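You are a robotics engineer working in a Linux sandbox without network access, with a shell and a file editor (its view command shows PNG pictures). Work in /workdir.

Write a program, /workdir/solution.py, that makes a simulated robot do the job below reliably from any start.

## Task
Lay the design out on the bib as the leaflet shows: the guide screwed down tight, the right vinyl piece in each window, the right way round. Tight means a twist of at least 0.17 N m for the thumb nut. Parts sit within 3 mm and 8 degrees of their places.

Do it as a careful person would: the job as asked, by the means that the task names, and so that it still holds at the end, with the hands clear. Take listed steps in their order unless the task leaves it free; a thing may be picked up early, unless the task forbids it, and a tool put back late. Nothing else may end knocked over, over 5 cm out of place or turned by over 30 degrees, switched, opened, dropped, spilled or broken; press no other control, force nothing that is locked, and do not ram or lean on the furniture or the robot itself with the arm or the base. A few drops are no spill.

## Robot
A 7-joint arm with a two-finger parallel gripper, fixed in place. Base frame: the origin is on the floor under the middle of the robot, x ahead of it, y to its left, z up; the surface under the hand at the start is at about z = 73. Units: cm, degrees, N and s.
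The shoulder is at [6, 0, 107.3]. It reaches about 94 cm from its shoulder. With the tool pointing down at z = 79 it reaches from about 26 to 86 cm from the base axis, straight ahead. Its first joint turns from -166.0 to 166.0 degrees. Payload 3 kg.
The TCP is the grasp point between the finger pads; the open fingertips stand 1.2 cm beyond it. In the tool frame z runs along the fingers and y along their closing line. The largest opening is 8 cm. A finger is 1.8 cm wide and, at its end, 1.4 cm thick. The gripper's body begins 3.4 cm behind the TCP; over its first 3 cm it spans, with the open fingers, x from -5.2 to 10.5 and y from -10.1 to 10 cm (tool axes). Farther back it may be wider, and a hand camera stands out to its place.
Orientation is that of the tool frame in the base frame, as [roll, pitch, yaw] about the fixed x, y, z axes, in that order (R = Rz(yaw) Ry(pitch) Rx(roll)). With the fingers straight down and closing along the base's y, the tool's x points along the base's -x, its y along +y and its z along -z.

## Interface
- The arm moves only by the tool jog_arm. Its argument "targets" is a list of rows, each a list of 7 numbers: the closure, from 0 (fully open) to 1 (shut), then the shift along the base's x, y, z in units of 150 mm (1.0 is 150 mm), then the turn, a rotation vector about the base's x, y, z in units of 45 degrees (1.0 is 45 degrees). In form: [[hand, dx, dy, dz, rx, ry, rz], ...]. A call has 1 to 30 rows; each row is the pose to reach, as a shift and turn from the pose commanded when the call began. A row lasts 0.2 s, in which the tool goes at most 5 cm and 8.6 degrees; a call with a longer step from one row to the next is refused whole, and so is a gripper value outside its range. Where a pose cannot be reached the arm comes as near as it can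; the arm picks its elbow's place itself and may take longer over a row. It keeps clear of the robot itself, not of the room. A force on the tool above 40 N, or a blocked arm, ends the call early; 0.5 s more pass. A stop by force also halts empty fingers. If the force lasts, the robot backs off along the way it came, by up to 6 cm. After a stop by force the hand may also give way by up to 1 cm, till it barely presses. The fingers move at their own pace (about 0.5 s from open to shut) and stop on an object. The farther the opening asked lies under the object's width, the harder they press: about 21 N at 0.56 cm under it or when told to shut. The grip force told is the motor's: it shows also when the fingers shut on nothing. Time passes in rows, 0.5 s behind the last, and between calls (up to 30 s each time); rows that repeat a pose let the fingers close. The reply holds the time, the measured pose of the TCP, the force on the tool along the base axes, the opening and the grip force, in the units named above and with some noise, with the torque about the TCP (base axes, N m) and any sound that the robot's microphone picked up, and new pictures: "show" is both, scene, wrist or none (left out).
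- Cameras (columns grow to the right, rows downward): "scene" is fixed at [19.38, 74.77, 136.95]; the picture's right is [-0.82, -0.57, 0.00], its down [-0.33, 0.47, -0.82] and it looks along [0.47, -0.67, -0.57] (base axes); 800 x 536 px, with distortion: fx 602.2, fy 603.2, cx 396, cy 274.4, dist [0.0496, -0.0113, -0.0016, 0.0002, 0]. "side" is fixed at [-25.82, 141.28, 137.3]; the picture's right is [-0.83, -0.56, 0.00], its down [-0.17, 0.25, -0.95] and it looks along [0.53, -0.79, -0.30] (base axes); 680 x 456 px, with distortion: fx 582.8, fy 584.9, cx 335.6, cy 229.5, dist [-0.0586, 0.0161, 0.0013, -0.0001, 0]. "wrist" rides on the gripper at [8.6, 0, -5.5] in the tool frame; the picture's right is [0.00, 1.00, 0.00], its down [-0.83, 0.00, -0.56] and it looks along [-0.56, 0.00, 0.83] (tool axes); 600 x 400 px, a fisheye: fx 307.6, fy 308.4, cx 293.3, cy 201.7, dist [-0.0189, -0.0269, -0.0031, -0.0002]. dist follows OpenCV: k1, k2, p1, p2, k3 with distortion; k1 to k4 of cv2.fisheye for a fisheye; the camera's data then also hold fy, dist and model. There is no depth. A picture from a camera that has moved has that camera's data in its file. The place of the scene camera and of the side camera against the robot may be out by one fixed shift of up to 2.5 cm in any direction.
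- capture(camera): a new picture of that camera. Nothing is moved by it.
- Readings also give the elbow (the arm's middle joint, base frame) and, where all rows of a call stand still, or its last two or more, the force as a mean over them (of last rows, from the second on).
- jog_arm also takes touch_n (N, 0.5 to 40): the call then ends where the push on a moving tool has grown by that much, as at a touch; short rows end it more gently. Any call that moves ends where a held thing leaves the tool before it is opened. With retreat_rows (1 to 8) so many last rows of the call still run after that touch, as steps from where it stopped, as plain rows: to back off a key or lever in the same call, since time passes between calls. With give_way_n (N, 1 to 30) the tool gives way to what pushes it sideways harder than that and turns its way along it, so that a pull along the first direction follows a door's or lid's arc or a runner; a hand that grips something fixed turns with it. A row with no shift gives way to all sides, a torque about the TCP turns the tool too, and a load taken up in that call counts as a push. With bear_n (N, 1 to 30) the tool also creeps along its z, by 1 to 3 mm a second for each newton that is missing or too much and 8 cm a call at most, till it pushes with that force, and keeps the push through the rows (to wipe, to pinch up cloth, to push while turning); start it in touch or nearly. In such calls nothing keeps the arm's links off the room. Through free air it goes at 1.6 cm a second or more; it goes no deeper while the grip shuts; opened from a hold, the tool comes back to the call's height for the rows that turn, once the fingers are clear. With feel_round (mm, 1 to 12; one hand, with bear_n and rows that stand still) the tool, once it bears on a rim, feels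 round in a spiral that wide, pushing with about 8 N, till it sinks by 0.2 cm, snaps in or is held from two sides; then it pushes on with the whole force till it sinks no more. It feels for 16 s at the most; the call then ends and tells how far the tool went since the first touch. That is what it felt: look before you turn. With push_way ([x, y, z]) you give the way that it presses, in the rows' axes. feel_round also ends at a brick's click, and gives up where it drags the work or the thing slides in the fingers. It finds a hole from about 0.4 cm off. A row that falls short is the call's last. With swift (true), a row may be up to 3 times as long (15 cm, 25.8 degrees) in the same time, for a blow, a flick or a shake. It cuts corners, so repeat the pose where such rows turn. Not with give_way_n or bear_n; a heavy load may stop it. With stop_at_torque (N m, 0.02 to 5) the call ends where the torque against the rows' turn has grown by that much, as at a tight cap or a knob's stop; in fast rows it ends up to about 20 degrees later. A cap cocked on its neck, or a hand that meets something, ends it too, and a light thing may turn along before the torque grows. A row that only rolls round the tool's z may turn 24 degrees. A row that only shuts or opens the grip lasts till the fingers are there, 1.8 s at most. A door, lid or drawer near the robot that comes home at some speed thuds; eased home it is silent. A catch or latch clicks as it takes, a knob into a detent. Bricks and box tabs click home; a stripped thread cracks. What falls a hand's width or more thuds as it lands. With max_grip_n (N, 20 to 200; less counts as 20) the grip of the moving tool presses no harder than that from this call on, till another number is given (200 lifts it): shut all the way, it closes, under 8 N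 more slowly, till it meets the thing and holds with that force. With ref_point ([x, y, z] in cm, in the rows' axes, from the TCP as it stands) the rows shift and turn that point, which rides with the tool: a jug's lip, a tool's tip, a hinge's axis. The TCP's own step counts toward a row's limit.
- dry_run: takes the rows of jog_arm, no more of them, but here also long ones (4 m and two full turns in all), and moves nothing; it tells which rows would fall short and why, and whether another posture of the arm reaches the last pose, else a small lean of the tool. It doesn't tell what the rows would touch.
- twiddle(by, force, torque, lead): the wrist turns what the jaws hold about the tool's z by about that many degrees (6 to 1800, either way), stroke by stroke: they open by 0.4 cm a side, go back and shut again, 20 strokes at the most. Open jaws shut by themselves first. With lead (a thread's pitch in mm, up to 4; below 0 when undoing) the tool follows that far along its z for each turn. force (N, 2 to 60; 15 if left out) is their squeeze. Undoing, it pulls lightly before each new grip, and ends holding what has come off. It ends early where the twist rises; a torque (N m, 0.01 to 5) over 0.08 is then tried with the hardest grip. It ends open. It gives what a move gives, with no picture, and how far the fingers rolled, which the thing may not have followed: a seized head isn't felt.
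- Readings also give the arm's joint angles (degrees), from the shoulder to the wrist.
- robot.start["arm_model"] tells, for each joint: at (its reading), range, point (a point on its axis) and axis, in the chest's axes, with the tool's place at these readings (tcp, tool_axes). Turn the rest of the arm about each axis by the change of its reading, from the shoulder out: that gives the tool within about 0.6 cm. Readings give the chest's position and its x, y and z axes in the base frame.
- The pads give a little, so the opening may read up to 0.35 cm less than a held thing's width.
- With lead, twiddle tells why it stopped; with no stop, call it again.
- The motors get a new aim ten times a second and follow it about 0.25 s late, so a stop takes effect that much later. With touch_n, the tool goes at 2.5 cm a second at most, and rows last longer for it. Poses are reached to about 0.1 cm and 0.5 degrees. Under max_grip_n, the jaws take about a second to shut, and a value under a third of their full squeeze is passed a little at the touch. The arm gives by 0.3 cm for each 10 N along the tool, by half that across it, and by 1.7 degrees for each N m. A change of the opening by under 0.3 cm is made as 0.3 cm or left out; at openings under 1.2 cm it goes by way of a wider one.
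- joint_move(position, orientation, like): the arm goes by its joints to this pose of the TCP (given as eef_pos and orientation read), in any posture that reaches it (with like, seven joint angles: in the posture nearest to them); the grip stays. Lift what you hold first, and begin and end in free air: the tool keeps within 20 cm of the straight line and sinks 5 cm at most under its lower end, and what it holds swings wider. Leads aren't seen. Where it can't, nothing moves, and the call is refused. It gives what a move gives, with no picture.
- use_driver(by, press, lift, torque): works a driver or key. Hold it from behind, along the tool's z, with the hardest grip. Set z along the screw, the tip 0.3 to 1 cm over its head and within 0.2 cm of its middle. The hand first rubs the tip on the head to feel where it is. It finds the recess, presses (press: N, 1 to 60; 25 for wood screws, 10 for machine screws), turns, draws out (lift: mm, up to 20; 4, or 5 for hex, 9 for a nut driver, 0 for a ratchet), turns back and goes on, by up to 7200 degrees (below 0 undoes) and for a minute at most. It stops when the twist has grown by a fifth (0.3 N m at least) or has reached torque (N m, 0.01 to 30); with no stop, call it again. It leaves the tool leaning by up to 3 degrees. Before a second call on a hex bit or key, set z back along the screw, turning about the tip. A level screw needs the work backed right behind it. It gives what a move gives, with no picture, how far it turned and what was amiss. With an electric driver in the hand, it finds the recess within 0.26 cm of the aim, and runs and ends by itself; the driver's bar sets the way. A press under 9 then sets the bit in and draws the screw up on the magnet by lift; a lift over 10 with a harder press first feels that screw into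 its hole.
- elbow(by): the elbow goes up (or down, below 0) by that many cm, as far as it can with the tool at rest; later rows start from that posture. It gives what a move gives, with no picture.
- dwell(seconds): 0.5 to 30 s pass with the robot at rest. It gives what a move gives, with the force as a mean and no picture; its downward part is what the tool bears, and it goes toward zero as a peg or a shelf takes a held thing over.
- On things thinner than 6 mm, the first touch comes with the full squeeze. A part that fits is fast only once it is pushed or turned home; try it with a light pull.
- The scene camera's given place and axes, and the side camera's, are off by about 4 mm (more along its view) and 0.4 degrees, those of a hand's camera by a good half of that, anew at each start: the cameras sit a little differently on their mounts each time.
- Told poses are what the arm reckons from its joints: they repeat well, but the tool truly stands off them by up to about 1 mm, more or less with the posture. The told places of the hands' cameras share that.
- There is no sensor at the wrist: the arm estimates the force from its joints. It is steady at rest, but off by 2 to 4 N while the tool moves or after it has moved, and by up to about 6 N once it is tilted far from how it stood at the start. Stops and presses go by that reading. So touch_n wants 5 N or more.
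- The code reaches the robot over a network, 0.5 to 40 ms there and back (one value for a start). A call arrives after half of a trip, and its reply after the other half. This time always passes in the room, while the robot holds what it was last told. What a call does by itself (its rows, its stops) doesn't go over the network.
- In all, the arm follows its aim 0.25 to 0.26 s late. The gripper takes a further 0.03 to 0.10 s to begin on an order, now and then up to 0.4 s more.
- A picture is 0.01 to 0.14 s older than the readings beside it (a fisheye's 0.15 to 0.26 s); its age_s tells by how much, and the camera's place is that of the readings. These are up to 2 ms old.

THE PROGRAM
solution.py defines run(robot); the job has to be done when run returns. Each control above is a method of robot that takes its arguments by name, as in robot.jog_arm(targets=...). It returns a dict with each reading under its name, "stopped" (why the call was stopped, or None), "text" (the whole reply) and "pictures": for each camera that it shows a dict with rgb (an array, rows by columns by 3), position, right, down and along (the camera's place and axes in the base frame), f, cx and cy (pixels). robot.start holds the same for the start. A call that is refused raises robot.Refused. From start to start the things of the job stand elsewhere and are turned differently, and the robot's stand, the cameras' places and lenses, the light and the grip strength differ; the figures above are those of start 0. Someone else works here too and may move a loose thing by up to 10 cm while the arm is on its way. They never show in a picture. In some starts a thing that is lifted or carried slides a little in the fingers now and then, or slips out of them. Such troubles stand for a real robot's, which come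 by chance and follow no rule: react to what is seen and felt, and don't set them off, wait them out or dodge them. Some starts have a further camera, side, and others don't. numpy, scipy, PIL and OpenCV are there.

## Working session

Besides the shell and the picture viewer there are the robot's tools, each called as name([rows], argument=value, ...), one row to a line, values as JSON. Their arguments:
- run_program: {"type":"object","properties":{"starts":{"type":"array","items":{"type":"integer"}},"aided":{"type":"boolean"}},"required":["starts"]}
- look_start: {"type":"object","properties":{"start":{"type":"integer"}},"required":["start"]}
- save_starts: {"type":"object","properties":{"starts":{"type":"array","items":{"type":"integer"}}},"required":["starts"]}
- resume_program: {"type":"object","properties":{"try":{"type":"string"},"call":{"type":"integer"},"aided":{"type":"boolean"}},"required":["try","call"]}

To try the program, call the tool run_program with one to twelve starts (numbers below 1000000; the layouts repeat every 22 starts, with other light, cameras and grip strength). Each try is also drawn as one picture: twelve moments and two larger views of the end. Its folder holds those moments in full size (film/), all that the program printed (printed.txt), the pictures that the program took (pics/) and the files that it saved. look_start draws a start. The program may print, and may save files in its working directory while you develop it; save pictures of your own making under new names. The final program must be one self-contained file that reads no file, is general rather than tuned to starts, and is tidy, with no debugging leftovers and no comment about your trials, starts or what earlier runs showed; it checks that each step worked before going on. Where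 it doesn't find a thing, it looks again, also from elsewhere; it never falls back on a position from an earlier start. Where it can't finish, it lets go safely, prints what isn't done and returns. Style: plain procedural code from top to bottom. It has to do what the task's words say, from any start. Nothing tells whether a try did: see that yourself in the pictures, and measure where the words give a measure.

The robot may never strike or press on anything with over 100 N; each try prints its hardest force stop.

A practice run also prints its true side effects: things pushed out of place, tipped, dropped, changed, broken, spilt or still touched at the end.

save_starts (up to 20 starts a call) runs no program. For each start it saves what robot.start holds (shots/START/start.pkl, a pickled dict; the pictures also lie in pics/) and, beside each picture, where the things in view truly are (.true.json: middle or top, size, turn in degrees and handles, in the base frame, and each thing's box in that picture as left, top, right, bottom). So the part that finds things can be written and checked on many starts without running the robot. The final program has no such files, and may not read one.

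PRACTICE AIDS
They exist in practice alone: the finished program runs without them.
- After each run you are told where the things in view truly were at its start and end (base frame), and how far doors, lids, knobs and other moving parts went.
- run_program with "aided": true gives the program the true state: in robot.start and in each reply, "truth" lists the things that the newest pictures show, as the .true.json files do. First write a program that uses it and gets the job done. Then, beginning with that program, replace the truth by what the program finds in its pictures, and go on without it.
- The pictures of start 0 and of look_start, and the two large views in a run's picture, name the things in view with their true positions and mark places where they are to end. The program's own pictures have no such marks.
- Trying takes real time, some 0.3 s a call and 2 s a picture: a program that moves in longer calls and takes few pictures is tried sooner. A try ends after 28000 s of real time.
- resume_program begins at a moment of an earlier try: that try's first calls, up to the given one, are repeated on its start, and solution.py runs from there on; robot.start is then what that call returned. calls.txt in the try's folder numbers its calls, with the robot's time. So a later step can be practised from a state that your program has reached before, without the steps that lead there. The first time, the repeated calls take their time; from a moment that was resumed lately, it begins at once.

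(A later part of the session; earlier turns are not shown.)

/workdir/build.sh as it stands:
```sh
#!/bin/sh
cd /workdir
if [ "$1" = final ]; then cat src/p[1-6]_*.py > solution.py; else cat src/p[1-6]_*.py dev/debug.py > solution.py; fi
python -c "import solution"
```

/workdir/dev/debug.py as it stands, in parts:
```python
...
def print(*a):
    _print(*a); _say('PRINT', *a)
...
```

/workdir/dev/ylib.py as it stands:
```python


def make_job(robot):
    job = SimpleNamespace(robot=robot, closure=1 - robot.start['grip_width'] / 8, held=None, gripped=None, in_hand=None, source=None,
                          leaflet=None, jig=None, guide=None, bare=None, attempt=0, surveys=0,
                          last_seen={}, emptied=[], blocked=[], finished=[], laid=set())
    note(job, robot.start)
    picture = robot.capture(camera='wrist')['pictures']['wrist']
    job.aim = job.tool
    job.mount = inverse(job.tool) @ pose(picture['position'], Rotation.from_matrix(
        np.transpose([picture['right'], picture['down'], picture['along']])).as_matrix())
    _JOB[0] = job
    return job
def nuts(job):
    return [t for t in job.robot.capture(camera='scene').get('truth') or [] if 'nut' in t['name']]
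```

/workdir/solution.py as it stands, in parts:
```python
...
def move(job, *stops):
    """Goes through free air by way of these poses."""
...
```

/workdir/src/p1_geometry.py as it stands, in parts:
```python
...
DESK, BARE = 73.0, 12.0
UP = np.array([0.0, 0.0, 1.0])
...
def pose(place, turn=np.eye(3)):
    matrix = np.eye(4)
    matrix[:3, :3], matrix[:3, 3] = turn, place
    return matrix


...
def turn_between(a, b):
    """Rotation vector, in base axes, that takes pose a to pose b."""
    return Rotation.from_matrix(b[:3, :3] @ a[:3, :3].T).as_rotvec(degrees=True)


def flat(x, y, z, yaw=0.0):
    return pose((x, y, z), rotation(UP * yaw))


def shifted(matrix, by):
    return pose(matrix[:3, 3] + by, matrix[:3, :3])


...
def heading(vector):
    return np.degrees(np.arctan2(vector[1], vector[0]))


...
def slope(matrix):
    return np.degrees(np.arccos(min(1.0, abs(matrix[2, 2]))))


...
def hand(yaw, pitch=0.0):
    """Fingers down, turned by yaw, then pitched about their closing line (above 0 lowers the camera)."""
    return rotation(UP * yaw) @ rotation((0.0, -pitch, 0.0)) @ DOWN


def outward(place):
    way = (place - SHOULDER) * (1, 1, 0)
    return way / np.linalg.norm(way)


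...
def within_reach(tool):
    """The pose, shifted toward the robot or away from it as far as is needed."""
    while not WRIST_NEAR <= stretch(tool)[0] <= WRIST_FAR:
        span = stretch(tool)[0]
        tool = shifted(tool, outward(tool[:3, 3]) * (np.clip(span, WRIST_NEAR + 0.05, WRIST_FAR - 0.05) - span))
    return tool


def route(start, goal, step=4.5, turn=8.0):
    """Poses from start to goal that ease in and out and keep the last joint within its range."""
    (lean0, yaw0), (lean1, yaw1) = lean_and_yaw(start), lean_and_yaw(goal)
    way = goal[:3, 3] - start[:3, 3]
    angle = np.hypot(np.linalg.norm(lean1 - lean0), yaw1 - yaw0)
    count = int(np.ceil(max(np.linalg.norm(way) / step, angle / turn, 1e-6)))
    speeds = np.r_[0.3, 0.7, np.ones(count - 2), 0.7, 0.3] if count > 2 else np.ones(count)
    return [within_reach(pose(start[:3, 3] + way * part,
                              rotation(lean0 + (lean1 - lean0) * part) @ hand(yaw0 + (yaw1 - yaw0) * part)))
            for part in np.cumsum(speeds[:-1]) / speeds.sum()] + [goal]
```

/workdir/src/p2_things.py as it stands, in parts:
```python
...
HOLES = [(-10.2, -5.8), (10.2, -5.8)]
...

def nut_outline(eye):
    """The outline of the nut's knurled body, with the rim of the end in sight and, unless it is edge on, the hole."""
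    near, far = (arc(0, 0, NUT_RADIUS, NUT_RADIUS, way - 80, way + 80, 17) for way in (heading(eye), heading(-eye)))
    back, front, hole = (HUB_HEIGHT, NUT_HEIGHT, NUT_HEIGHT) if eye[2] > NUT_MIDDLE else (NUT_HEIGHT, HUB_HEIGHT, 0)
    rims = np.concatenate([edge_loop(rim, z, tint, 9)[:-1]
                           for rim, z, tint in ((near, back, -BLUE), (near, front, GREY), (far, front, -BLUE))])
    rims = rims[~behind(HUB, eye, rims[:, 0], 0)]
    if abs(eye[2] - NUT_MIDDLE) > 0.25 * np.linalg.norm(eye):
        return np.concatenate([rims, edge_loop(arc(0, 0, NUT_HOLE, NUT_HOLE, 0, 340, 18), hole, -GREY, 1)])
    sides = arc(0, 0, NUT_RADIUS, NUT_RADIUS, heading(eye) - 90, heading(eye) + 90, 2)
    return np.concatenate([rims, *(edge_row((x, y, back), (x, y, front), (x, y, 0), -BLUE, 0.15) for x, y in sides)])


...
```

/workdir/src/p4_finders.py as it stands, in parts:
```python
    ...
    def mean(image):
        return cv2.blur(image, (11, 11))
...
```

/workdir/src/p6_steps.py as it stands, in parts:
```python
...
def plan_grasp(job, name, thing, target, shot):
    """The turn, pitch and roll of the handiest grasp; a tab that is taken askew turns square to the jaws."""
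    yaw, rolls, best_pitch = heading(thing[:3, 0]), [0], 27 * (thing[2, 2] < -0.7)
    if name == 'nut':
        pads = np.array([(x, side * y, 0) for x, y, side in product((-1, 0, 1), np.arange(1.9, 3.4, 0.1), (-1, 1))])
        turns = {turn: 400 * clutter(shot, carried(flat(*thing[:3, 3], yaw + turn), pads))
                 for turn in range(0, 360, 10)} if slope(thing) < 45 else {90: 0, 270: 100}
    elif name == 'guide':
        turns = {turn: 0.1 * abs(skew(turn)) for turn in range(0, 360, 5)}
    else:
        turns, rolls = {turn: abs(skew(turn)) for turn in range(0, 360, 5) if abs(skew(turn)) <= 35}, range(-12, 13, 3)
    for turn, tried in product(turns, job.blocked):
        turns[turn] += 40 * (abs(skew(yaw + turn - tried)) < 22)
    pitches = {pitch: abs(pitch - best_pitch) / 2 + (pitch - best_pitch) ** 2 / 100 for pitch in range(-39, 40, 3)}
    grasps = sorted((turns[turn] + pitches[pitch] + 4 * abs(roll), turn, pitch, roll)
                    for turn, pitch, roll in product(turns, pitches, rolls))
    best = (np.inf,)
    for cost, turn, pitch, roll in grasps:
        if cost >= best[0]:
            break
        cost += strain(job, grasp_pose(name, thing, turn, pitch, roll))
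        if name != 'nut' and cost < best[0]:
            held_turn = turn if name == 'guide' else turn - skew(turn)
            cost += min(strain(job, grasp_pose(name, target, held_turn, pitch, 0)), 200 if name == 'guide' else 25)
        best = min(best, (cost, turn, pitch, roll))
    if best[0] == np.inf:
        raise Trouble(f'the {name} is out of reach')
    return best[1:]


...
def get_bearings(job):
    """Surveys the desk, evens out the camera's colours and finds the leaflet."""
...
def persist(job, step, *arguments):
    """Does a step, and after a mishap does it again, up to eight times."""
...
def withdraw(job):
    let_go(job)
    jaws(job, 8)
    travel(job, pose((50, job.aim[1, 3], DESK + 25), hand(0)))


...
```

run_program(starts=[301,304,307,310,313,316], aided=true)

```text
start 301: the program ran to its end; ended at 1707 s after 752 calls; force stops 0; side effects: none; picture: runs/054_start301/film.png
truly, at the start (base frame, cm): pressing jig middle [67.6, 9.5, 75.0], turned -91.0 degrees; vinyl letter middle [45.4, -30.1, 74.0], turned -129.0 degrees; vinyl letter middle [59.2, -30.2, 74.5], turned -87.0 degrees; vinyl heart motif middle [80.7, -28.8, 74.5], turned -126.0 degrees; vinyl letter middle [65.5, -19.4, 74.5], turned 103.0 degrees; vinyl letter middle [82.3, -17.3, 74.5], turned -134.0 degrees; vinyl diamond motif middle [72.7, -24.3, 74.5], turned 86.0 degrees; vinyl letter middle [73.6, -30.2, 74.5], turned -80.0 degrees; vinyl flower motif middle [74.7, -13.7, 74.5], turned 131.0 degrees; placement guide middle [68.0, 44.4, 75.0], turned -2.0 degrees; thumb nut middle [63.3, 34.0, 74.2], turned 88.0 degrees; thumb nut middle [69.7, 32.5, 74.2], turned 174.0 degrees; guide tray middle [68.7, 43.0, 73.6], turned -92.0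 degrees
truly, at the end (base frame, cm): pressing jig middle [67.5, 9.5, 75.0], turned -91.0 degrees; vinyl letter middle [70.7, 5.7, 76.4], turned -91.0 degrees; vinyl letter middle [70.8, 12.9, 76.4], turned -91.0 degrees; vinyl heart motif middle [64.5, 9.5, 76.4], turned -91.0 degrees; vinyl letter middle [70.6, 2.1, 76.4], turned -91.0 degrees; vinyl letter middle [70.9, 16.6, 76.4], turned -92.0 degrees; vinyl diamond motif middle [65.7, 5.8, 76.4], turned -91.0 degrees; vinyl letter middle [70.8, 9.3, 76.4], turned -92.0 degrees; vinyl flower motif middle [65.9, 13.1, 76.4], turned -92.0 degrees; placement guide middle [69.0, 9.4, 76.9], turned -91.0 degrees; thumb nut middle [63.3, 19.8, 76.5], turned 38.0 degrees; thumb nut middle [62.8, -0.6, 76.5], turned 62.0 degrees; vinyl star motif middle [59.2, -23.0, 74.5], turned -98.0 degrees
Mishap: the nut is not in the fingers.
Mishap: the fingers met something beside the nut.
Mishap: the nut is not in the fingers.
Done.

start 304: the program ran to its end; ended at 1876 s after 844 calls; force stops 0; side effects: none; picture: runs/054_start304/film.png
truly, at the start (base frame, cm): pressing jig middle [59.4, -2.4, 75.0], turned -179.0 degrees; vinyl letter middle [59.7, -27.2, 74.5], turned 23.0 degrees; vinyl letter middle [48.9, -27.9, 74.0], turned 9.0 degrees; vinyl heart motif middle [69.8, -28.1, 74.5], turned 147.0 degrees; vinyl letter middle [83.4, -40.3, 74.5], turned -19.0 degrees; vinyl letter middle [80.1, -26.8, 74.5], turned 152.0 degrees; vinyl diamond motif middle [73.7, -36.1, 74.5], turned 30.0 degrees; vinyl letter middle [73.5, -42.6, 74.5], turned 0.0 degrees; vinyl flower motif middle [65.7, -34.5, 74.5], turned 114.0 degrees; placement guide middle [69.2, 35.5, 75.0], turned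 178.0 degrees; thumb nut middle [58.0, 22.5, 74.2], turned 126.0 degrees; thumb nut middle [82.9, 23.7, 74.2], turned 126.0 degrees
truly, at the end (base frame, cm): pressing jig middle [59.4, -2.3, 75.0], turned -179.0 degrees; vinyl letter middle [55.8, -5.5, 76.4], turned -179.0 degrees; vinyl letter middle [63.1, -5.3, 76.4], turned -179.0 degrees; vinyl heart motif middle [59.4, 0.7, 76.4], turned -179.0 degrees; vinyl letter middle [52.3, -5.5, 76.4], turned -179.0 degrees; vinyl letter middle [66.7, -5.4, 76.4], turned -179.0 degrees; vinyl diamond motif middle [55.8, -0.5, 76.4], turned -179.0 degrees; vinyl letter middle [59.4, -5.5, 76.4], turned -179.0 degrees; vinyl flower motif middle [63.0, -0.5, 76.4], turned -179.0 degrees; placement guide middle [59.4, -3.7, 76.9], turned -179.0 degrees; thumb nut middle [49.1, 2.0, 76.5], turned -153.0 degrees; thumb nut middle [69.5, 2.4, 76.5], turned -160.0 degrees; vinyl star motif middle [59.2, -33.0, 74.5], turned -98.0 degrees; transfer tray middle [70.0, -33.0, 73.6], turned -90.0 degrees
Mishap: the nut is not in the fingers.
Mishap: the nut is not in the fingers.
Mishap: the nut is no longer where it was.
Mishap: the nut is not in the fingers.
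Done.

start 307: the program ran to its end; ended at 984 s after 453 calls; force stops 0; side effects: none; picture: runs/054_start307/film.png
truly, at the start (base frame, cm): pressing jig middle [67.2, 16.6, 75.0], turned -5.0 degrees; vinyl letter middle [38.0, -15.1, 74.0], turned -1.0 degrees; vinyl letter middle [59.5, -6.1, 74.5], turned -179.0 degrees; vinyl heart motif middle [80.3, -3.3, 74.5], turned 116.0 degrees; vinyl letter middle [82.4, -18.8, 74.5], turned 176.0 degrees; vinyl letter middle [73.6, -5.8, 74.5], turned -98.0 degrees; vinyl diamond motif middle [76.9, -19.2, 74.5], turned -88.0 degrees; vinyl letter middle [80.9, -9.9, 74.5], turned 137.0 degrees; vinyl flower motif middle [67.6, -14.6, 74.5], turned -175.0 degrees; placement guide middle [70.0, 55.1, 75.0], turned -180.0 degrees; thumb nut middle [55.1, 36.8, 73.7], turned -106.0 degrees; thumb nut middle [69.2, 44.5, 74.2], turned -178.0 degrees
truly, at the end (base frame, cm): pressing jig middle [67.1, 16.6, 75.0], turned -5.0 degrees; vinyl letter middle [38.0, -15.1, 74.0], turned -1.0 degrees; vinyl letter middle [59.5, -6.1, 74.5], turned -179.0 degrees; vinyl heart motif middle [80.3, -3.3, 74.5], turned 116.0 degrees; vinyl letter middle [82.4, -18.8, 74.5], turned 176.0 degrees; vinyl letter middle [73.6, -5.8, 74.5], turned -98.0 degrees; vinyl diamond motif middle [76.9, -19.2, 74.5], turned -88.0 degrees; vinyl letter middle [80.9, -9.9, 74.5], turned 137.0 degrees; vinyl flower motif middle [67.6, -14.6, 74.5], turned -175.0 degrees; placement guide middle [67.3, 18.0, 76.9], turned -5.0 degrees; thumb nut middle [56.6, 13.0, 76.5], turned 148.0 degrees; thumb nut middle [80.8, 33.0, 74.3], turned 15.0 degrees; guide tray middle [70.0, 52.0, 73.6], turned -90.0 degrees
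Mishap: the fingers met something beside the guide.
Mishap: the nut is not in the fingers.
Mishap: the nut is not in the fingers.
Mishap: the nut is no longer where it was.
Mishap: the nut is out of reach.
Mishap: the nut is out of reach.
Mishap: the nut is out of reach.
Mishap: the nut is out of reach.
Mishap: the nut is out of reach.
Mishap: the nut is out of reach.
Stopped, as it went wrong eight times. Not done: nut 2, the L, the U, the C, the K, the Y, the flower, the heart, the diamond, the last look

start 310: the program ran to its end; ended at 1753 s after 780 calls; force stops 0; side effects: none; picture: runs/054_start310/film.png
truly, at the start (base frame, cm): pressing jig middle [71.3, 9.7, 75.0], turned 81.0 degrees; vinyl letter middle [59.6, -30.3, 74.5], turned 111.0 degrees; vinyl letter middle [53.6, -7.8, 74.0], turned 146.0 degrees; vinyl heart motif middle [66.4, -15.8, 74.5], turned -80.0 degrees; vinyl letter middle [74.3, -32.1, 74.5], turned -29.0 degrees; vinyl letter middle [81.0, -30.5, 74.5], turned 15.0 degrees; vinyl diamond motif middle [73.6, -23.0, 74.5], turned -87.0 degrees; vinyl letter middle [77.0, -15.9, 74.5], turned 117.0 degrees; vinyl flower motif middle [83.5, -23.1, 74.5], turned 163.0 degrees; placement guide middle [68.7, 47.1, 75.0], turned -177.0 degrees; thumb nut middle [59.9, 33.4, 74.2], turned -157.0 degrees; thumb nut middle [76.3, 36.1, 74.2], turned 26.0 degrees; guide tray middle [68.8, 44.0, 73.6], turned -87.0 degrees
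truly, at the end (base frame, cm): pressing jig middle [71.3, 9.7, 75.0], turned 81.0 degrees; vinyl letter middle [68.7, 13.8, 76.4], turned 81.0 degrees; vinyl letter middle [67.5, 6.6, 76.4], turned 81.0 degrees; vinyl heart motif middle [74.1, 9.2, 76.4], turned 81.0 degrees; vinyl letter middle [69.1, 17.3, 76.4], turned 81.0 degrees; vinyl letter middle [66.9, 3.1, 76.4], turned 81.0 degrees; vinyl diamond motif middle [73.6, 13.0, 76.4], turned 81.0 degrees; vinyl letter middle [68.0, 10.2, 76.4], turned 81.0 degrees; vinyl flower motif middle [72.4, 5.8, 76.4], turned 81.0 degrees; placement guide middle [69.8, 9.9, 76.9], turned 81.0 degrees; thumb nut middle [77.3, 19.0, 76.5], turned 147.0 degrees; thumb nut middle [74.1, -1.1, 76.5], turned -21.0 degrees; vinyl star motif middle [59.2, -23.0, 74.5], turned -98.0 degrees
Mishap: the nut is not in the fingers.
Mishap: the nut is not in the fingers.
Done.

start 313: the program ran to its end; ended at 1801 s after 792 calls; force stops 0; side effects: none; picture: runs/054_start313/film.png
truly, at the start (base frame, cm): pressing jig middle [62.5, 0.4, 75.0], turned -160.0 degrees; vinyl letter middle [41.0, -34.7, 74.0], turned -82.0 degrees; vinyl letter middle [51.5, -34.6, 74.0], turned 100.0 degrees; vinyl heart motif middle [66.4, -25.8, 74.5], turned -80.0 degrees; vinyl letter middle [82.4, -37.8, 74.5], turned 46.0 degrees; vinyl letter middle [75.0, -23.0, 74.5], turned 166.0 degrees; vinyl diamond motif middle [69.9, -34.9, 74.5], turned -28.0 degrees; vinyl letter middle [77.0, -40.6, 74.5], turned -5.0 degrees; vinyl flower motif middle [83.3, -25.8, 74.5], turned 77.0 degrees; placement guide middle [71.1, 39.6, 75.0], turned 179.0 degrees; thumb nut middle [60.5, 29.2, 74.2], turned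 -92.0 degrees; thumb nut middle [80.0, 28.0, 74.2], turned -28.0 degrees; vinyl star motif middle [59.2, -33.0, 74.5], turned -98.0 degrees
truly, at the end (base frame, cm): pressing jig middle [62.5, 0.4, 75.0], turned -160.0 degrees; vinyl letter middle [60.2, -4.0, 76.4], turned -160.0 degrees; vinyl letter middle [67.0, -1.5, 76.4], turned -160.0 degrees; vinyl heart motif middle [61.5, 3.1, 76.4], turned -161.0 degrees; vinyl letter middle [56.8, -5.0, 76.4], turned -160.0 degrees; vinyl letter middle [70.5, -0.2, 76.4], turned -160.0 degrees; vinyl diamond motif middle [58.6, 0.8, 76.4], turned -161.0 degrees; vinyl letter middle [63.7, -2.7, 76.4], turned -160.0 degrees; vinyl flower motif middle [65.3, 3.2, 76.4], turned -160.0 degrees; placement guide middle [63.0, -1.0, 76.9], turned -160.0 degrees; thumb nut middle [51.3, 1.2, 76.5], turned 109.0 degrees; thumb nut middle [70.5, 8.0, 76.5], turned -50.0 degrees; vinyl star motif middle [59.2, -33.0, 74.5], turned -98.0 degrees
Mishap: the pictures of the guide do not agree.
Mishap: the nut is not in the fingers.
Mishap: the nut is not in the fingers.
Done.

start 316: the program ran to its end; ended at 2202 s after 1007 calls; force stops 0; side effects: none; picture: runs/054_start316/film.png
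truly, at the start (base frame, cm): pressing jig middle [66.9, 11.2, 75.0], turned -91.0 degrees; vinyl letter middle [37.6, -18.6, 74.0], turned -51.0 degrees; vinyl letter middle [47.5, -7.1, 74.0], turned 84.0 degrees; vinyl heart motif middle [81.4, -15.2, 74.5], turned -100.0 degrees; vinyl letter middle [76.0, -32.8, 74.5], turned -25.0 degrees; vinyl letter middle [63.9, -14.7, 74.5], turned 173.0 degrees; vinyl diamond motif middle [77.3, -26.3, 74.5], turned 42.0 degrees; vinyl letter middle [83.2, -31.8, 74.5], turned -65.0 degrees; vinyl flower motif middle [78.7, -20.6, 74.5], turned 90.0 degrees; placement guide middle [69.2, 47.5, 75.0], turned 176.0 degrees; thumb nut middle [63.5, 35.5, 74.2], turned 86.0 degrees; thumb nut middle [72.3, 34.3, 74.2], turned -66.0 degrees; vinyl star motif middle [59.2, -23.0, 74.5], turned -98.0 degrees; vinyl ring motif middle [66.4, -30.2, 74.5], turned -85.0 degrees
truly, at the end (base frame, cm): pressing jig middle [66.8, 11.2, 75.0], turned -90.0 degrees; vinyl letter middle [70.1, 7.6, 76.4], turned -90.0 degrees; vinyl letter middle [70.1, 14.8, 76.4], turned -91.0 degrees; vinyl heart motif middle [63.8, 11.2, 76.4], turned -90.0 degrees; vinyl letter middle [70.0, 4.0, 76.4], turned -90.0 degrees; vinyl letter middle [70.1, 18.4, 76.4], turned -91.0 degrees; vinyl diamond motif middle [65.0, 7.7, 76.4], turned -90.0 degrees; vinyl letter middle [70.0, 11.2, 76.4], turned -90.0 degrees; vinyl flower motif middle [65.1, 14.8, 76.4], turned -90.0 degrees; placement guide middle [68.2, 11.2, 76.9], turned -91.0 degrees; thumb nut middle [62.4, 21.5, 76.5], turned 33.0 degrees; thumb nut middle [62.2, 1.1, 76.5], turned -119.0 degrees; vinyl star motif middle [59.2, -23.0, 74.5], turned -98.0 degrees
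Mishap: the nut is not in the fingers.
Mishap: the nut is no longer where it was.
Mishap: the nut is not in the fingers.
Mishap: row 3 steps farther than a row can; nothing moved.
Done.
```

```bash
cd /workdir && for s in 301 304 307 310 313 316; do echo "== $s"; grep -E "STAGED|AFTER|RING|PLAN nut|PRINT M" runs/054_start$s/trace.txt | cut -c1-130 | uniq | head -24; done; grep -B8 -A4 "steps farther" runs/054_start316/trace.txt | cut -c1-170; sed -n 12,34p runs/054_start313/trace.txt | cut -c1-150
```

```text
== 301
  RING 0.023
  PLAN nut (80, 0, 0)
  STAGED DROP [ 68.2   29.08  82.47 -33.45   5.71 -12.83]
  AFTER [([63.3, 34.0, 74.2], 0), ([64.3, 28.6, 73.7], 0)]
PRINT Mishap: the nut is not in the fingers.
  RING 0.021
  PLAN nut (100, 0, 0)
  RING 0.022
  PLAN nut (300, 0, 0)
PRINT Mishap: the fingers met something beside the nut.
  RING 0.020
  PLAN nut (90, -3, 0)
  STAGED DROP [ 63.08  13.14  82.42 -24.8   -0.37 -41.39]
  AFTER [([63.3, 19.8, 76.5], 0), ([62.7, 12.8, 76.5], 0)]
PRINT Mishap: the nut is not in the fingers.
  RING 0.024
  PLAN nut (90, 0, 0)
== 304
  RING 0.008
  PLAN nut (10, 9, 0)
  STAGED DROP [81.1  20.78 80.07  0.22  0.06 30.8 ]
  AFTER [([58.0, 22.5, 74.2], 0), ([81.0, 20.8, 74.2], 0)]
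PRINT Mishap: the nut is not in the fingers.
  RING 0.015
  PLAN nut (0, 0, 0)
  RING 0.011
  PLAN nut (270, 0, 0)
  STAGED DROP [ 56.56  19.68  82.49  33.99   0.15 140.53]
  AFTER [([46.0, 17.8, 73.7], 180), ([69.5, 2.4, 76.5], 0)]
PRINT Mishap: the nut is not in the fingers.
  RING 0.127
  PLAN nut (350, 12, 0)
  RING 0.108
  PLAN nut (70, 24, 0)
PRINT Mishap: the nut is no longer where it was.
  RING 0.118
  PLAN nut (70, 24, 0)
  RING 0.015
  PLAN nut (90, 0, 0)
  RING 0.013
  PLAN nut (110, 0, 0)
PRINT Mishap: the nut is not in the fingers.
== 307
PRINT Mishap: the fingers met something beside the guide.
  RING 0.011
  PLAN nut (50, 0, 0)
  STAGED DROP [ 54.82  34.16  82.36 -19.42  15.87   1.82]
  AFTER []
PRINT Mishap: the nut is not in the fingers.
  RING 0.188
  PLAN nut (130, 12, 0)
  RING 0.133
  PLAN nut (100, 24, 0)
  RING 0.017
  PLAN nut (90, 0, 0)
  RING 0.013
  PLAN nut (90, 0, 0)
  RING 0.013
  PLAN nut (50, 0, 0)
  STAGED DROP [73.06 27.59 80.22 -0.32 -0.03  4.51]
  AFTER [([56.6, 13.0, 76.5], 0), ([77.7, 37.9, 74.3], 90)]
PRINT Mishap: the nut is not in the fingers.
  RING 0.054
PRINT Mishap: the nut is no longer where it was.
  RING 0.099
PRINT Mishap: the nut is out of reach.
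  RING 0.102
== 310
  RING 0.013
  PLAN nut (30, 3, 0)
  STAGED DROP [75.75 27.32 80.18  0.23 -0.02 11.09]
  AFTER [([59.9, 33.4, 74.2], 0), ([75.8, 27.3, 73.7], 0)]
PRINT Mishap: the nut is not in the fingers.
  RING 0.010
  PLAN nut (90, -3, 0)
  RING 0.011
  PLAN nut (90, 0, 0)
  STAGED DROP [ 59.75  32.94  82.25 -16.26  -0.15 -28.8 ]
  AFTER []
PRINT Mishap: the nut is not in the fingers.
  RING 0.180
  PLAN nut (50, 12, 0)
  RING 0.135
  PLAN nut (80, 24, 0)
  RING 0.016
  PLAN nut (90, 0, 0)
  RING 0.013
  PLAN nut (100, 0, 0)
== 313
PRINT Mishap: the pictures of the guide do not agree.
  RING 0.021
  PLAN nut (20, 3, 0)
  STAGED DROP [78.13 24.07 80.23  0.03 -0.2  29.65]
  AFTER [([60.5, 29.2, 74.2], 0), ([78.2, 30.0, 74.2], 0)]
PRINT Mishap: the nut is not in the fingers.
  RING 0.022
  PLAN nut (80, 0, 0)
  RING 0.020
  PLAN nut (60, 0, 0)
  STAGED DROP [ 59.12  25.55  82.24 -13.12   8.   -11.46]
  AFTER []
PRINT Mishap: the nut is not in the fingers.
  RING 0.201
  PLAN nut (300, 12, 0)
  RING 0.164
  PLAN nut (70, 24, 0)
  RING 0.017
  PLAN nut (80, 0, 0)
== 316
  RING 0.012
  PLAN nut (70, 0, 0)
  STAGED DROP [ 68.16  28.48  82.45 -19.61   6.95  -1.59]
  AFTER []
PRINT Mishap: the nut is not in the fingers.
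  RING 0.011
  PLAN nut (110, 0, 0)
  RING 0.217
  PLAN nut (90, -3, 0)
PRINT Mishap: the nut is no longer where it was.
  RING 0.220
  PLAN nut (90, -3, 0)
  RING 0.146
  PLAN nut (130, 27, 0)
  RING 0.020
  PLAN nut (90, 0, 0)
  RING 0.013
  PLAN nut (100, 0, 0)
  STAGED DROP [ 40.52  27.59  82.52 -22.74  -3.83 -49.58]
  AFTER [([62.4, 21.5, 76.5], 0), ([36.0, 24.4, 73.7], 180)]
PRINT Mishap: the nut is not in the fingers.
  RING 0.147
  PLAN nut (10, 12, 0)
  RING 0.140
     fit nut_o pick_up 2 q 0.81 [  37.97   29.23   74.43 -179.19   -2.55    0.55] d [ 0.01 -0.   -0.04] [-0.21 -0.41 -0.55]
#107 call 447 fasten>take_nut>pick_up>pick_up [  37.93   28.68   77.23 -179.8    27.    -99.1 ] w 3.31 q3 29.5
     fit nut_o measure 1 q 0.75 [  38.01   29.34   74.39 -178.71   -1.52    0.63] d [ 0.04  0.11 -0.04] [0.47 1.03 0.09]
     fit nut_o pick_up 3 q 0.80 [  37.98   29.24   74.44 -179.46   -2.25    0.28] d [0.01 0.01 0.  ] [-0.27  0.29 -0.28]
  creep DOWN  [ 0.    0.03 -0.03] [-0.03 -0.18  0.03] [0.01, 0.2, 1.88]
#108 call 452 fasten>take_nut>pick_up>pick_up>check_hold [ 37.91  28.7   76.22 179.8   26.7  -99.8 ] w 2.38 q3 26.8
     fit nut_o check_hold 1 q 0.88 [ -0.35  -0.     0.44 -26.55  -4.45 -99.01] d [-0.01 -0.   -0.02] [-0.01  0.19  0.  ]
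     fit nut_o check_hold 1 q 0.92 [ -0.26  -0.01   0.35 -26.19  -4.37 -99.04] d [ 0.08 -0.01 -0.11] [ 0.01 -0.17 -0.01]
PRINT Mishap: row 3 steps farther than a row can; nothing moved.
  POSTURE elbow [12.7, 25.8, 31.1, 139.5, 118.0, 5.0, -158.7]
  !! call 458 let_go>creep>creep stopped in row 16: the force on the tool changed by as much  [ 0.03 -0.01  0.  ] [-0.36, 1.79, 3.14] w 2.38 [32.  14.8]
  creep DOWN STOP [ 0.03 -0.01  0.  ] [0.14 0.25 0.04] [-0.36, 1.79, 3.14]
  POSTURE joint_move [12.8, 13.6, 29.7, 123.8, -9.6, 44.8, -38.3]
== calibrate () call 26 clock 46.8
#8 call 30 calibrate>find>look_at [  71.25   39.36   87.92 -180.     -9.8  -148.9 ] w 7.99 q3 7.8
     fit guide measure 1 q 0.99 [ 71.34  39.67  73.9    0.24   0.01 179.72] d [-0.08 -0.1   0.2 ] [-0.24 -0.01 -0.28]
#9 call 33 calibrate>look_at [  72.02   38.41   82.71 -179.7     0.1   121.3 ] w 7.99 q3 -5.7
     fit guide measure 1 q 0.99 [ 71.13  39.49  73.97  -0.    -0.08 179.66] d [-0.21  0.11  0.27] [ 0.    0.08 -0.34]
#10 call 36 calibrate>look_at [  68.96   40.97   84.18 -180.     18.2   151.1 ] w 7.99 q3 -11.1
     fit guide measure 1 q 0.99 [ 71.19  39.53  74.     0.15  -0.18 179.58] d [-0.14  0.16  0.3 ] [-0.15  0.18 -0.42]
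#11 call 39 calibrate>look_at [  68.39   37.85   88.78 -179.8   -18.   -148.9 ] w 7.99 q3 7.1
     fit guide measure 1 q 0.99 [ 71.33  39.67  73.89   0.24  -0.05 179.66] d [-0.01 -0.    0.19] [-0.24  0.05 -0.34]
#12 call 42 calibrate>look_at [  72.74   40.94   81.84 -179.6     0.   -138.8 ] w 7.99 q3 8.1
     fit guide measure 1 q 0.98 [  74.06   38.49   73.96    0.39   -0.03 -179.59] d [ 0.02 -0.28  0.26] [-0.39  0.02  0.41]
#13 call 45 calibrate>look_at [  69.98   43.25   87.63 -179.7   -19.6   -68.9 ] w 7.99 q3 9.7
     fit guide measure 1 q 0.99 [  73.98   38.67   73.9     0.16    0.13 -179.53] d [-0.06 -0.1   0.2 ] [-0.16 -0.13  0.47]
#14 call 48 calibrate>look_at [  73.01   38.38   84.3  -179.7    15.    -38.9 ] w 7.99 q3 27.6
     fit guide measure 1 q 0.99 [  73.88   38.64   73.96    0.04    0.4  -179.63] d [ 0.14 -0.13  0.26] [-0.04 -0.4   0.37]
  POSTURE joint_move [9.7, 12.4, 20.4, 124.3, -6.3, 43.9, -40.6]
#15 call 54 calibrate>look_at [ 70.11  38.79  82.66 179.9    0.    36.2 ] w 7.99 q3 18.5
     fit guide measure 1 q 0.99 [  73.7    38.48   73.95   -0.16    0.07 -179.59] d [-0.04  0.01  0.25] [ 0.16 -0.07  0.41]
#16 call 57 calibrate>look_at [ 67.79  37.21  87.48 180.   -21.8   36.1 ] w 7.99 q3 18.9
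     fit guide measure 1 q 0.99 [  73.67   38.51   73.89    0.05    0.12 -179.54] d [-0.07  0.04  0.19] [-0.05 -0.12  0.46]
PRINT Mishap: the pictures of the guide do not agree.
#17 call 61 calibrate>find>look_at [  71.36   39.79   88.1  -180.     -4.8   -88.8 ] w 7.99 q3 -5.1
     fit guide measure 1 q 0.99 [  74.05   38.62   73.94    0.13    0.19 -179.6 ] d [ 0.01 -0.16  0.24] [-0.13 -0.19  0.4 ]
```

```bash
cd /workdir && ./build.sh && cat > dev/t56.py <<'EOF'
import sys; sys.path.insert(0,'/workdir')
import numpy as np, solution as S
from scipy.spatial.transform import Rotation as R
def P(*v): return S.pose(v[:3], R.from_euler('xyz', v[3:], degrees=True).as_matrix())
def worst(a,b,step=4.5):
    r=[a]+S.route(a,b,step)
    return max(np.linalg.norm(S.turn_between(p,q)) for p,q in zip(r,r[1:])), max(np.linalg.norm((p-q)[:3,3]) for p,q in zip(r,r[1:]))
print(worst(P(37.91,28.7,80,179.8,26.7,-99.8),P(40,27.6,80,179.7,-51,173.9),3))
rng=np.random.default_rng(0); W=[]
for _ in range(3000):
    a,b=(S.within_reach(S.pose((rng.uniform(34,86),rng.uniform(-40,55),rng.uniform(76,100)),S.hand(rng.uniform(0,360),rng.uniform(-51,39)))) for _ in range(2))
    W.append(worst(a,b))
W=np.array(W); print(np.percentile(W,[50,90,99,100],axis=0), (W[:,0]>8.6).mean(), (W[:,1]>5).mean())
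EOF
cd dev && python t56.py; grep -n "out of reach" -B3 ../runs/054_start307/trace.txt | head -8 | cut -c1-150; grep "^#" ../runs/054_start307/trace.txt | sed -n '88,100p' | cut -c1-130
```

```text
(np.float64(8.114748198222188), np.float64(0.16870001149244804))
[[7.69 2.39]
 [8.02 4.35]
 [8.37 4.48]
 [8.82 4.77]] 0.0013333333333333333 0.0
437-     fit nut_o tell_ends 2 q 0.78 [80.48 34.07 74.27 89.98 -0.   14.86] d [-0.02  0.01  0.04] [-0.26 -0.07 -0.16]
438-  RING 0.099
439-     fit nut_o measure 2 q 0.86 [  80.92   32.4    74.27   89.66   -0.   -165.24] d [-0.01  0.01 -0.  ] [ 0.34  0.09 -0.1 ]
440:PRINT Mishap: the nut is out of reach.
--
463-     fit nut_o tell_ends 2 q 0.71 [80.48 34.06 74.28 89.75  0.32 15.08] d [ 0.02 -0.06 -0.03] [-2.96 -0.48  0.62]
464-  RING 0.102
465-     fit nut_o measure 2 q 0.83 [  80.93   32.39   74.29   89.91   -0.54 -164.96] d [-0.    0.01 -0.  ] [ 0.27  0.3  -0.04]
#87 call 372 fasten>find_stud>inspect>look_at [ 78.9    9.6   83.72 179.9   -4.2  143.7 ] w 7.99 q3 -15.4
#88 call 376 fasten>take_nut>pick_up>pick_up>find>look_at [  76.79   35.15   84.89 -179.9    -5.2   147.  ] w 7.99 q3 -10.4
#89 call 379 fasten>take_nut>pick_up>pick_up>tell_ends>look_at [ 78.69  34.45  80.98 179.9   11.6  -75.3 ] w 7.99 q3 12.0
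#90 call 384 fasten>find_stud>inspect>look_at [  76.09   13.79   83.75 -179.7    -4.2   -71.4 ] w 7.99 q3 1.4
#91 call 386 fasten>find_stud>inspect>look_at [  79.5    11.57   83.69 -180.     -4.2  -171.1 ] w 7.99 q3 -14.1
#92 call 390 fasten>take_nut>pick_up>pick_up>find>look_at [  78.3    32.76   84.71 -179.8   -10.2    -7.  ] w 7.99 q3 12.1
#93 call 393 fasten>take_nut>pick_up>pick_up>tell_ends>look_at [  78.69   34.56   81.1  -179.8    11.7   -75.9 ] w 7.99 q3 11.2
#94 call 398 fasten>find_stud>inspect>look_at [  74.49   12.51   83.75 -179.9    -4.2   -26.3 ] w 7.99 q3 10.0
#95 call 400 fasten>find_stud>inspect>look_at [  78.5    13.31   83.74  179.9    -4.1  -126.4 ] w 7.99 q3 -8.5
#96 call 404 fasten>take_nut>pick_up>pick_up>find>look_at [  75.91   30.24   84.7  -179.9   -10.3  -157.1 ] w 7.99 q3 -9.4
#97 call 407 fasten>take_nut>pick_up>pick_up>tell_ends>look_at [ 79.21  34.3   81.43 179.9   11.7  -81.  ] w 7.99 q3 7.3
#98 call 412 fasten>find_stud>inspect>look_at [  78.1    13.56   83.72  179.9    -4.1  -116.2 ] w 7.99 q3 -8.3
#99 call 414 fasten>find_stud>inspect>look_at [ 78.96   9.52  83.76 180.    -4.2  143.7 ] w 7.99 q3 -22.4
```

```bash
cd /workdir && grep "turn_over>put>" runs/054_start316/trace.txt | cut -c1-150 | tail -6; cat >> dev/t56.py <<'EOF'
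W=[]
for _ in range(3000):
    p=np.array((rng.uniform(34,86),rng.uniform(-40,55),rng.uniform(76,100)))
    a,b=(S.within_reach(S.pose(p+rng.normal(0,3,3),S.hand(rng.uniform(0,360),rng.uniform(-51,39)))) for _ in range(2))
    W.append(worst(a,b))
W=np.array(W); print(np.percentile(W,[50,90,99,100],axis=0), (W[:,0]>8.6).mean(), (W[:,1]>5).mean())
for y in (5,9,13,17,21,25,29,33,37):
    for x in (36,40):
        yaw=S.heading(S.outward(np.array([x,y,73.])))-45
        print(y,x,[round(worst(P(37.91,28.7,80,179.8,26.7,-99.8),S.pose((x,y,80),S.hand(yaw,p)),3)[0],2) for p in (-51,-48,-45)],end='; ')
EOF
cd dev && python t56.py
```

```text
#103 call 429 fasten>take_nut>turn_over>put>put>check_hold [ 40.07  29.17  75.88 180.   -50.8  175.9 ] w 2.36 q3 -5.4
#118 call 503 fasten>take_nut>turn_over>put>put>check_hold [ 40.04  29.17  77.19 179.7  -48.   175.6 ] w 2.38 q3 2.5
#119 call 505 fasten>take_nut>turn_over>put>put>check_hold [ 40.05  29.17  75.72 179.7  -48.   175.6 ] w 2.38 q3 2.6
  !! call 509 fasten>take_nut>turn_over>put>put>release>creep>creep None [-0.03 -0.05 -0.15] [-1.0, 2.02, 0.31] w 3.08 [51.6 81.1]
#125 call 534 fasten>take_nut>turn_over>put>put>check_hold [ 40.01  29.24  76.88 179.8  -48.2  175.9 ] w 2.36 q3 13.7
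#126 call 536 fasten>take_nut>turn_over>put>put>check_hold [ 40.04  29.24  75.43 179.8  -48.1  175.9 ] w 2.36 q3 13.5
(np.float64(8.114748198222188), np.float64(0.16870001149244804))
[[7.69 2.39]
 [8.02 4.35]
 [8.37 4.48]
 [8.82 4.77]] 0.0013333333333333333 0.0
[[7.73 0.46]
 [8.05 1.42]
 [8.47 3.49]
 [8.78 4.47]] 0.005 0.0
5 36 [np.float64(8.36), np.float64(8.28), np.float64(8.2)]; 5 40 [np.float64(8.41), np.float64(8.33), np.float64(8.25)]; 9 36 [np.float64(8.58), np.float64(8.48), np.float64(8.39)]; 9 40 [np.float64(8.13), np.float64(8.57), np.float64(8.48)]; 13 36 [np.float64(8.27), np.float64(8.16), np.float64(8.06)]; 13 40 [np.float64(8.38), np.float64(8.28), np.float64(8.18)]; 17 36 [np.float64(8.56), np.float64(8.44), np.float64(8.32)]; 17 40 [np.float64(8.12), np.float64(8.59), np.float64(8.47)]; 21 36 [np.float64(8.3), np.float64(8.17), np.float64(8.04)]; 21 40 [np.float64(8.46), np.float64(8.33), np.float64(8.21)]; 25 36 [np.float64(8.69), np.float64(8.55), np.float64(8.4)]; 25 40 [np.float64(8.23), np.float64(8.1), np.float64(8.59)]; 29 36 [np.float64(8.48), np.float64(8.33), np.float64(8.18)]; 29 40 [np.float64(8.66), np.float64(8.51), np.float64(8.37)]; 33 36 [np.float64(8.29), np.float64(8.14), np.float64(7.99)]; 33 40 [np.float64(8.47), np.float64(8.32), np.float64(8.18)]; 37 36 [np.float64(8.14), np.float64(8.64), np.float64(8.47)]; 37 40 [np.float64(8.31), np.float64(8.16), np.float64(8.0)]; 
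```

```bash
cd /workdir && python - <<'EOF'
def sub(path, old, new):
    s = open(path).read()
    assert s.count(old) == 1, (path, old, s.count(old))
    open(path, 'w').write(s.replace(old, new))
sub('src/p1_geometry.py', "angle = np.hypot(np.linalg.norm(lean1 - lean0), yaw1 - yaw0)\n",
    "angle = np.hypot(np.linalg.norm(lean1 - lean0), yaw1 - yaw0) * (1 + max(slope(start), slope(goal)) / 300)\n")
sub('src/p6_steps.py', "if slope(thing) < 45 else {90: 0, 270: 100}", "if slope(thing) < 45 else RIM_TURNS")
sub('src/p2_things.py', '''

def nut_outline(eye):''', '''# The hand's turns against a nut on its rim, with their cost: across the rim from the plain end, from the hub's, or by
# both ends. The first lets the hand stand it up; the others serve to bring it to where there is room for that.
RIM_TURNS = {90: 0, 270: 100, 0: 150, 180: 150}


def nut_outline(eye):''')
EOF
./build.sh; (cd dev; python t56.py | head -11); cat dev/ylib.py > dev/y4.py; cat >> dev/y4.py <<'EOF'
def _run(robot):
    job = make_job(robot)
    move(job, shifted(job.aim, UP * 10))
    get_bearings(job); job.jig = flat(67.15, 16.65, DESK, -5); persist(job, calibrate)
    job.guide = flat(67.3, 18.0, DESK + 2.78, -5)
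    print(nuts(job))
    for hole in HOLES:
        persist(job, fasten, hole)
        print(nuts(job))
    withdraw(job)
EOF
cat dev/y4.py >> solution.py; python -c "import solution"; awk 'length>120' src/*.py
```

```text
(np.float64(7.100619309511507), np.float64(0.14761251005589165))
[[6.96 2.19]
 [7.45 4.33]
 [7.75 4.48]
 [7.9  4.65]] 0.0 0.0
[[7.   0.42]
 [7.45 1.29]
 [7.72 3.42]
 [7.97 4.47]] 0.0 0.0
5 36 [np.float64(7.04), np.float64(7.36), np.float64(7.28)]; 5 40 [np.float64(7.08), np.float64(7.01), np.float64(7.33)]; 9 36 [np.float64(7.15), np.float64(7.07), np.float64(7.4)]; 9 40 [np.float64(7.22), np.float64(7.14), np.float64(7.06)]; 13 36 [np.float64(7.3), np.float64(7.2), np.float64(7.11)]; 13 40 [np.float64(7.4), np.float64(7.31), np.float64(7.22)]; 17 36 [np.float64(7.05), np.float64(7.38), np.float64(7.28)]; 17 40 [np.float64(7.17), np.float64(7.07), np.float64(7.41)]; 21 36 [np.float64(7.26), np.float64(7.15), np.float64(7.51)]; 21 40 [np.float64(7.4), np.float64(7.29), np.float64(7.18)]; 25 36 [np.float64(7.06), np.float64(7.41), np.float64(7.28)]; 25 40 [np.float64(7.2), np.float64(7.09), np.float64(7.45)]; 29 36 [np.float64(7.35), np.float64(7.22), np.float64(7.09)]; 29 40 [np.float64(7.03), np.float64(7.38), np.float64(7.25)]; 33 36 [np.float64(7.19), np.float64(7.05), np.float64(7.42)]; 33 40 [np.float64(7.34), np.float64(7.21), np.float64(7.09)]; 37 36 [np.float64(7.05), np.float64(7.41), np.float64(7.26)]; 37 40 [np.float64(7.2), np.float64(7.07), np.float64(7.43)]; 
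```

resume_program(try="runs/054_start307", call=384, aided=true)

```text
start 307: the program crashed; ended at 1262 s after 199 calls; force stops 0; side effects: none; picture: runs/055_start307/film.png
truly, at the start (base frame, cm): pressing jig middle [67.2, 16.6, 75.0], turned -5.0 degrees; vinyl letter middle [38.0, -15.1, 74.0], turned -1.0 degrees; vinyl letter middle [59.5, -6.1, 74.5], turned -179.0 degrees; vinyl heart motif middle [80.3, -3.3, 74.5], turned 116.0 degrees; vinyl letter middle [82.4, -18.8, 74.5], turned 176.0 degrees; vinyl letter middle [73.6, -5.8, 74.5], turned -98.0 degrees; vinyl diamond motif middle [76.9, -19.2, 74.5], turned -88.0 degrees; vinyl letter middle [80.9, -9.9, 74.5], turned 137.0 degrees; vinyl flower motif middle [67.6, -14.6, 74.5], turned -175.0 degrees; placement guide middle [70.0, 55.1, 75.0], turned -180.0 degrees; thumb nut middle [55.1, 36.8, 73.7], turned -106.0 degrees; thumb nut middle [69.2, 44.5, 74.2], turned -178.0 degrees
truly, at the end (base frame, cm): pressing jig middle [67.1, 16.7, 75.0], turned -5.0 degrees; vinyl letter middle [38.0, -15.1, 74.0], turned -1.0 degrees; vinyl letter middle [59.5, -6.1, 74.5], turned -179.0 degrees; vinyl heart motif middle [80.3, -3.3, 74.5], turned 116.0 degrees; vinyl letter middle [82.4, -18.8, 74.5], turned 176.0 degrees; vinyl letter middle [73.6, -5.8, 74.5], turned -98.0 degrees; vinyl diamond motif middle [76.9, -19.2, 74.5], turned -88.0 degrees; vinyl letter middle [80.9, -9.9, 74.5], turned 137.0 degrees; vinyl flower motif middle [67.6, -14.6, 74.5], turned -175.0 degrees; placement guide middle [67.3, 18.0, 76.9], turned -5.0 degrees; thumb nut middle [56.6, 13.1, 76.5], turned 146.0 degrees; thumb nut middle [39.4, 35.3, 74.2], turned 0.0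 degrees; guide tray middle [70.0, 52.0, 73.6], turned -90.0 degrees
[{'name': 'thumb nut', 'centre': [56.6, 13.0, 76.5], 'size': [2.5, 2.5, 1.4], 'yaw': 148.0, 'tilt': 0, 'foot_top_z': [75.8, 77.2]}, {'name': 'thumb nut', 'centre': [80.8, 33.0, 74.3], 'size': [2.5, 2.5, 1.4], 'yaw': 15.0, 'tilt': 90, 'foot_top_z': [72.9, 75.6]}]
[{'name': 'thumb nut', 'centre': [56.6, 13.1, 76.5], 'size': [2.5, 2.5, 1.4], 'yaw': 146.0, 'tilt': 0, 'foot_top_z': [75.8, 77.2]}, {'name': 'thumb nut', 'centre': [80.8, 33.0, 74.3], 'size': [2.5, 2.5, 1.4], 'yaw': 15.0, 'tilt': 90, 'foot_top_z': [72.9, 75.6]}]
Mishap: the arm does not get there.
Mishap: the arm does not get there.
Mishap: the arm does not get there.
Mishap: the arm does not get there.
Mishap: the arm does not get there.
Mishap: the arm does not get there.
Mishap: the arm does not get there.
Mishap: the arm does not get there.
Traceback (most recent call last):
  File "solution.py", line 1305, in run
    _run(_Spy(robot))
    ~~~~^^^^^^^^^^^^^
  File "solution.py", line 1331, in _run
    persist(job, fasten, hole)
    ~~~~~~~^^^^^^^^^^^^^^^^^^^
  File "solution.py", line 1264, in persist
    return _persist(job, step, *a)
  File "solution.py", line 1195, in persist
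    raise Trouble('it went wrong eight times')
<run_path>.Trouble: it went wrong eight times
```

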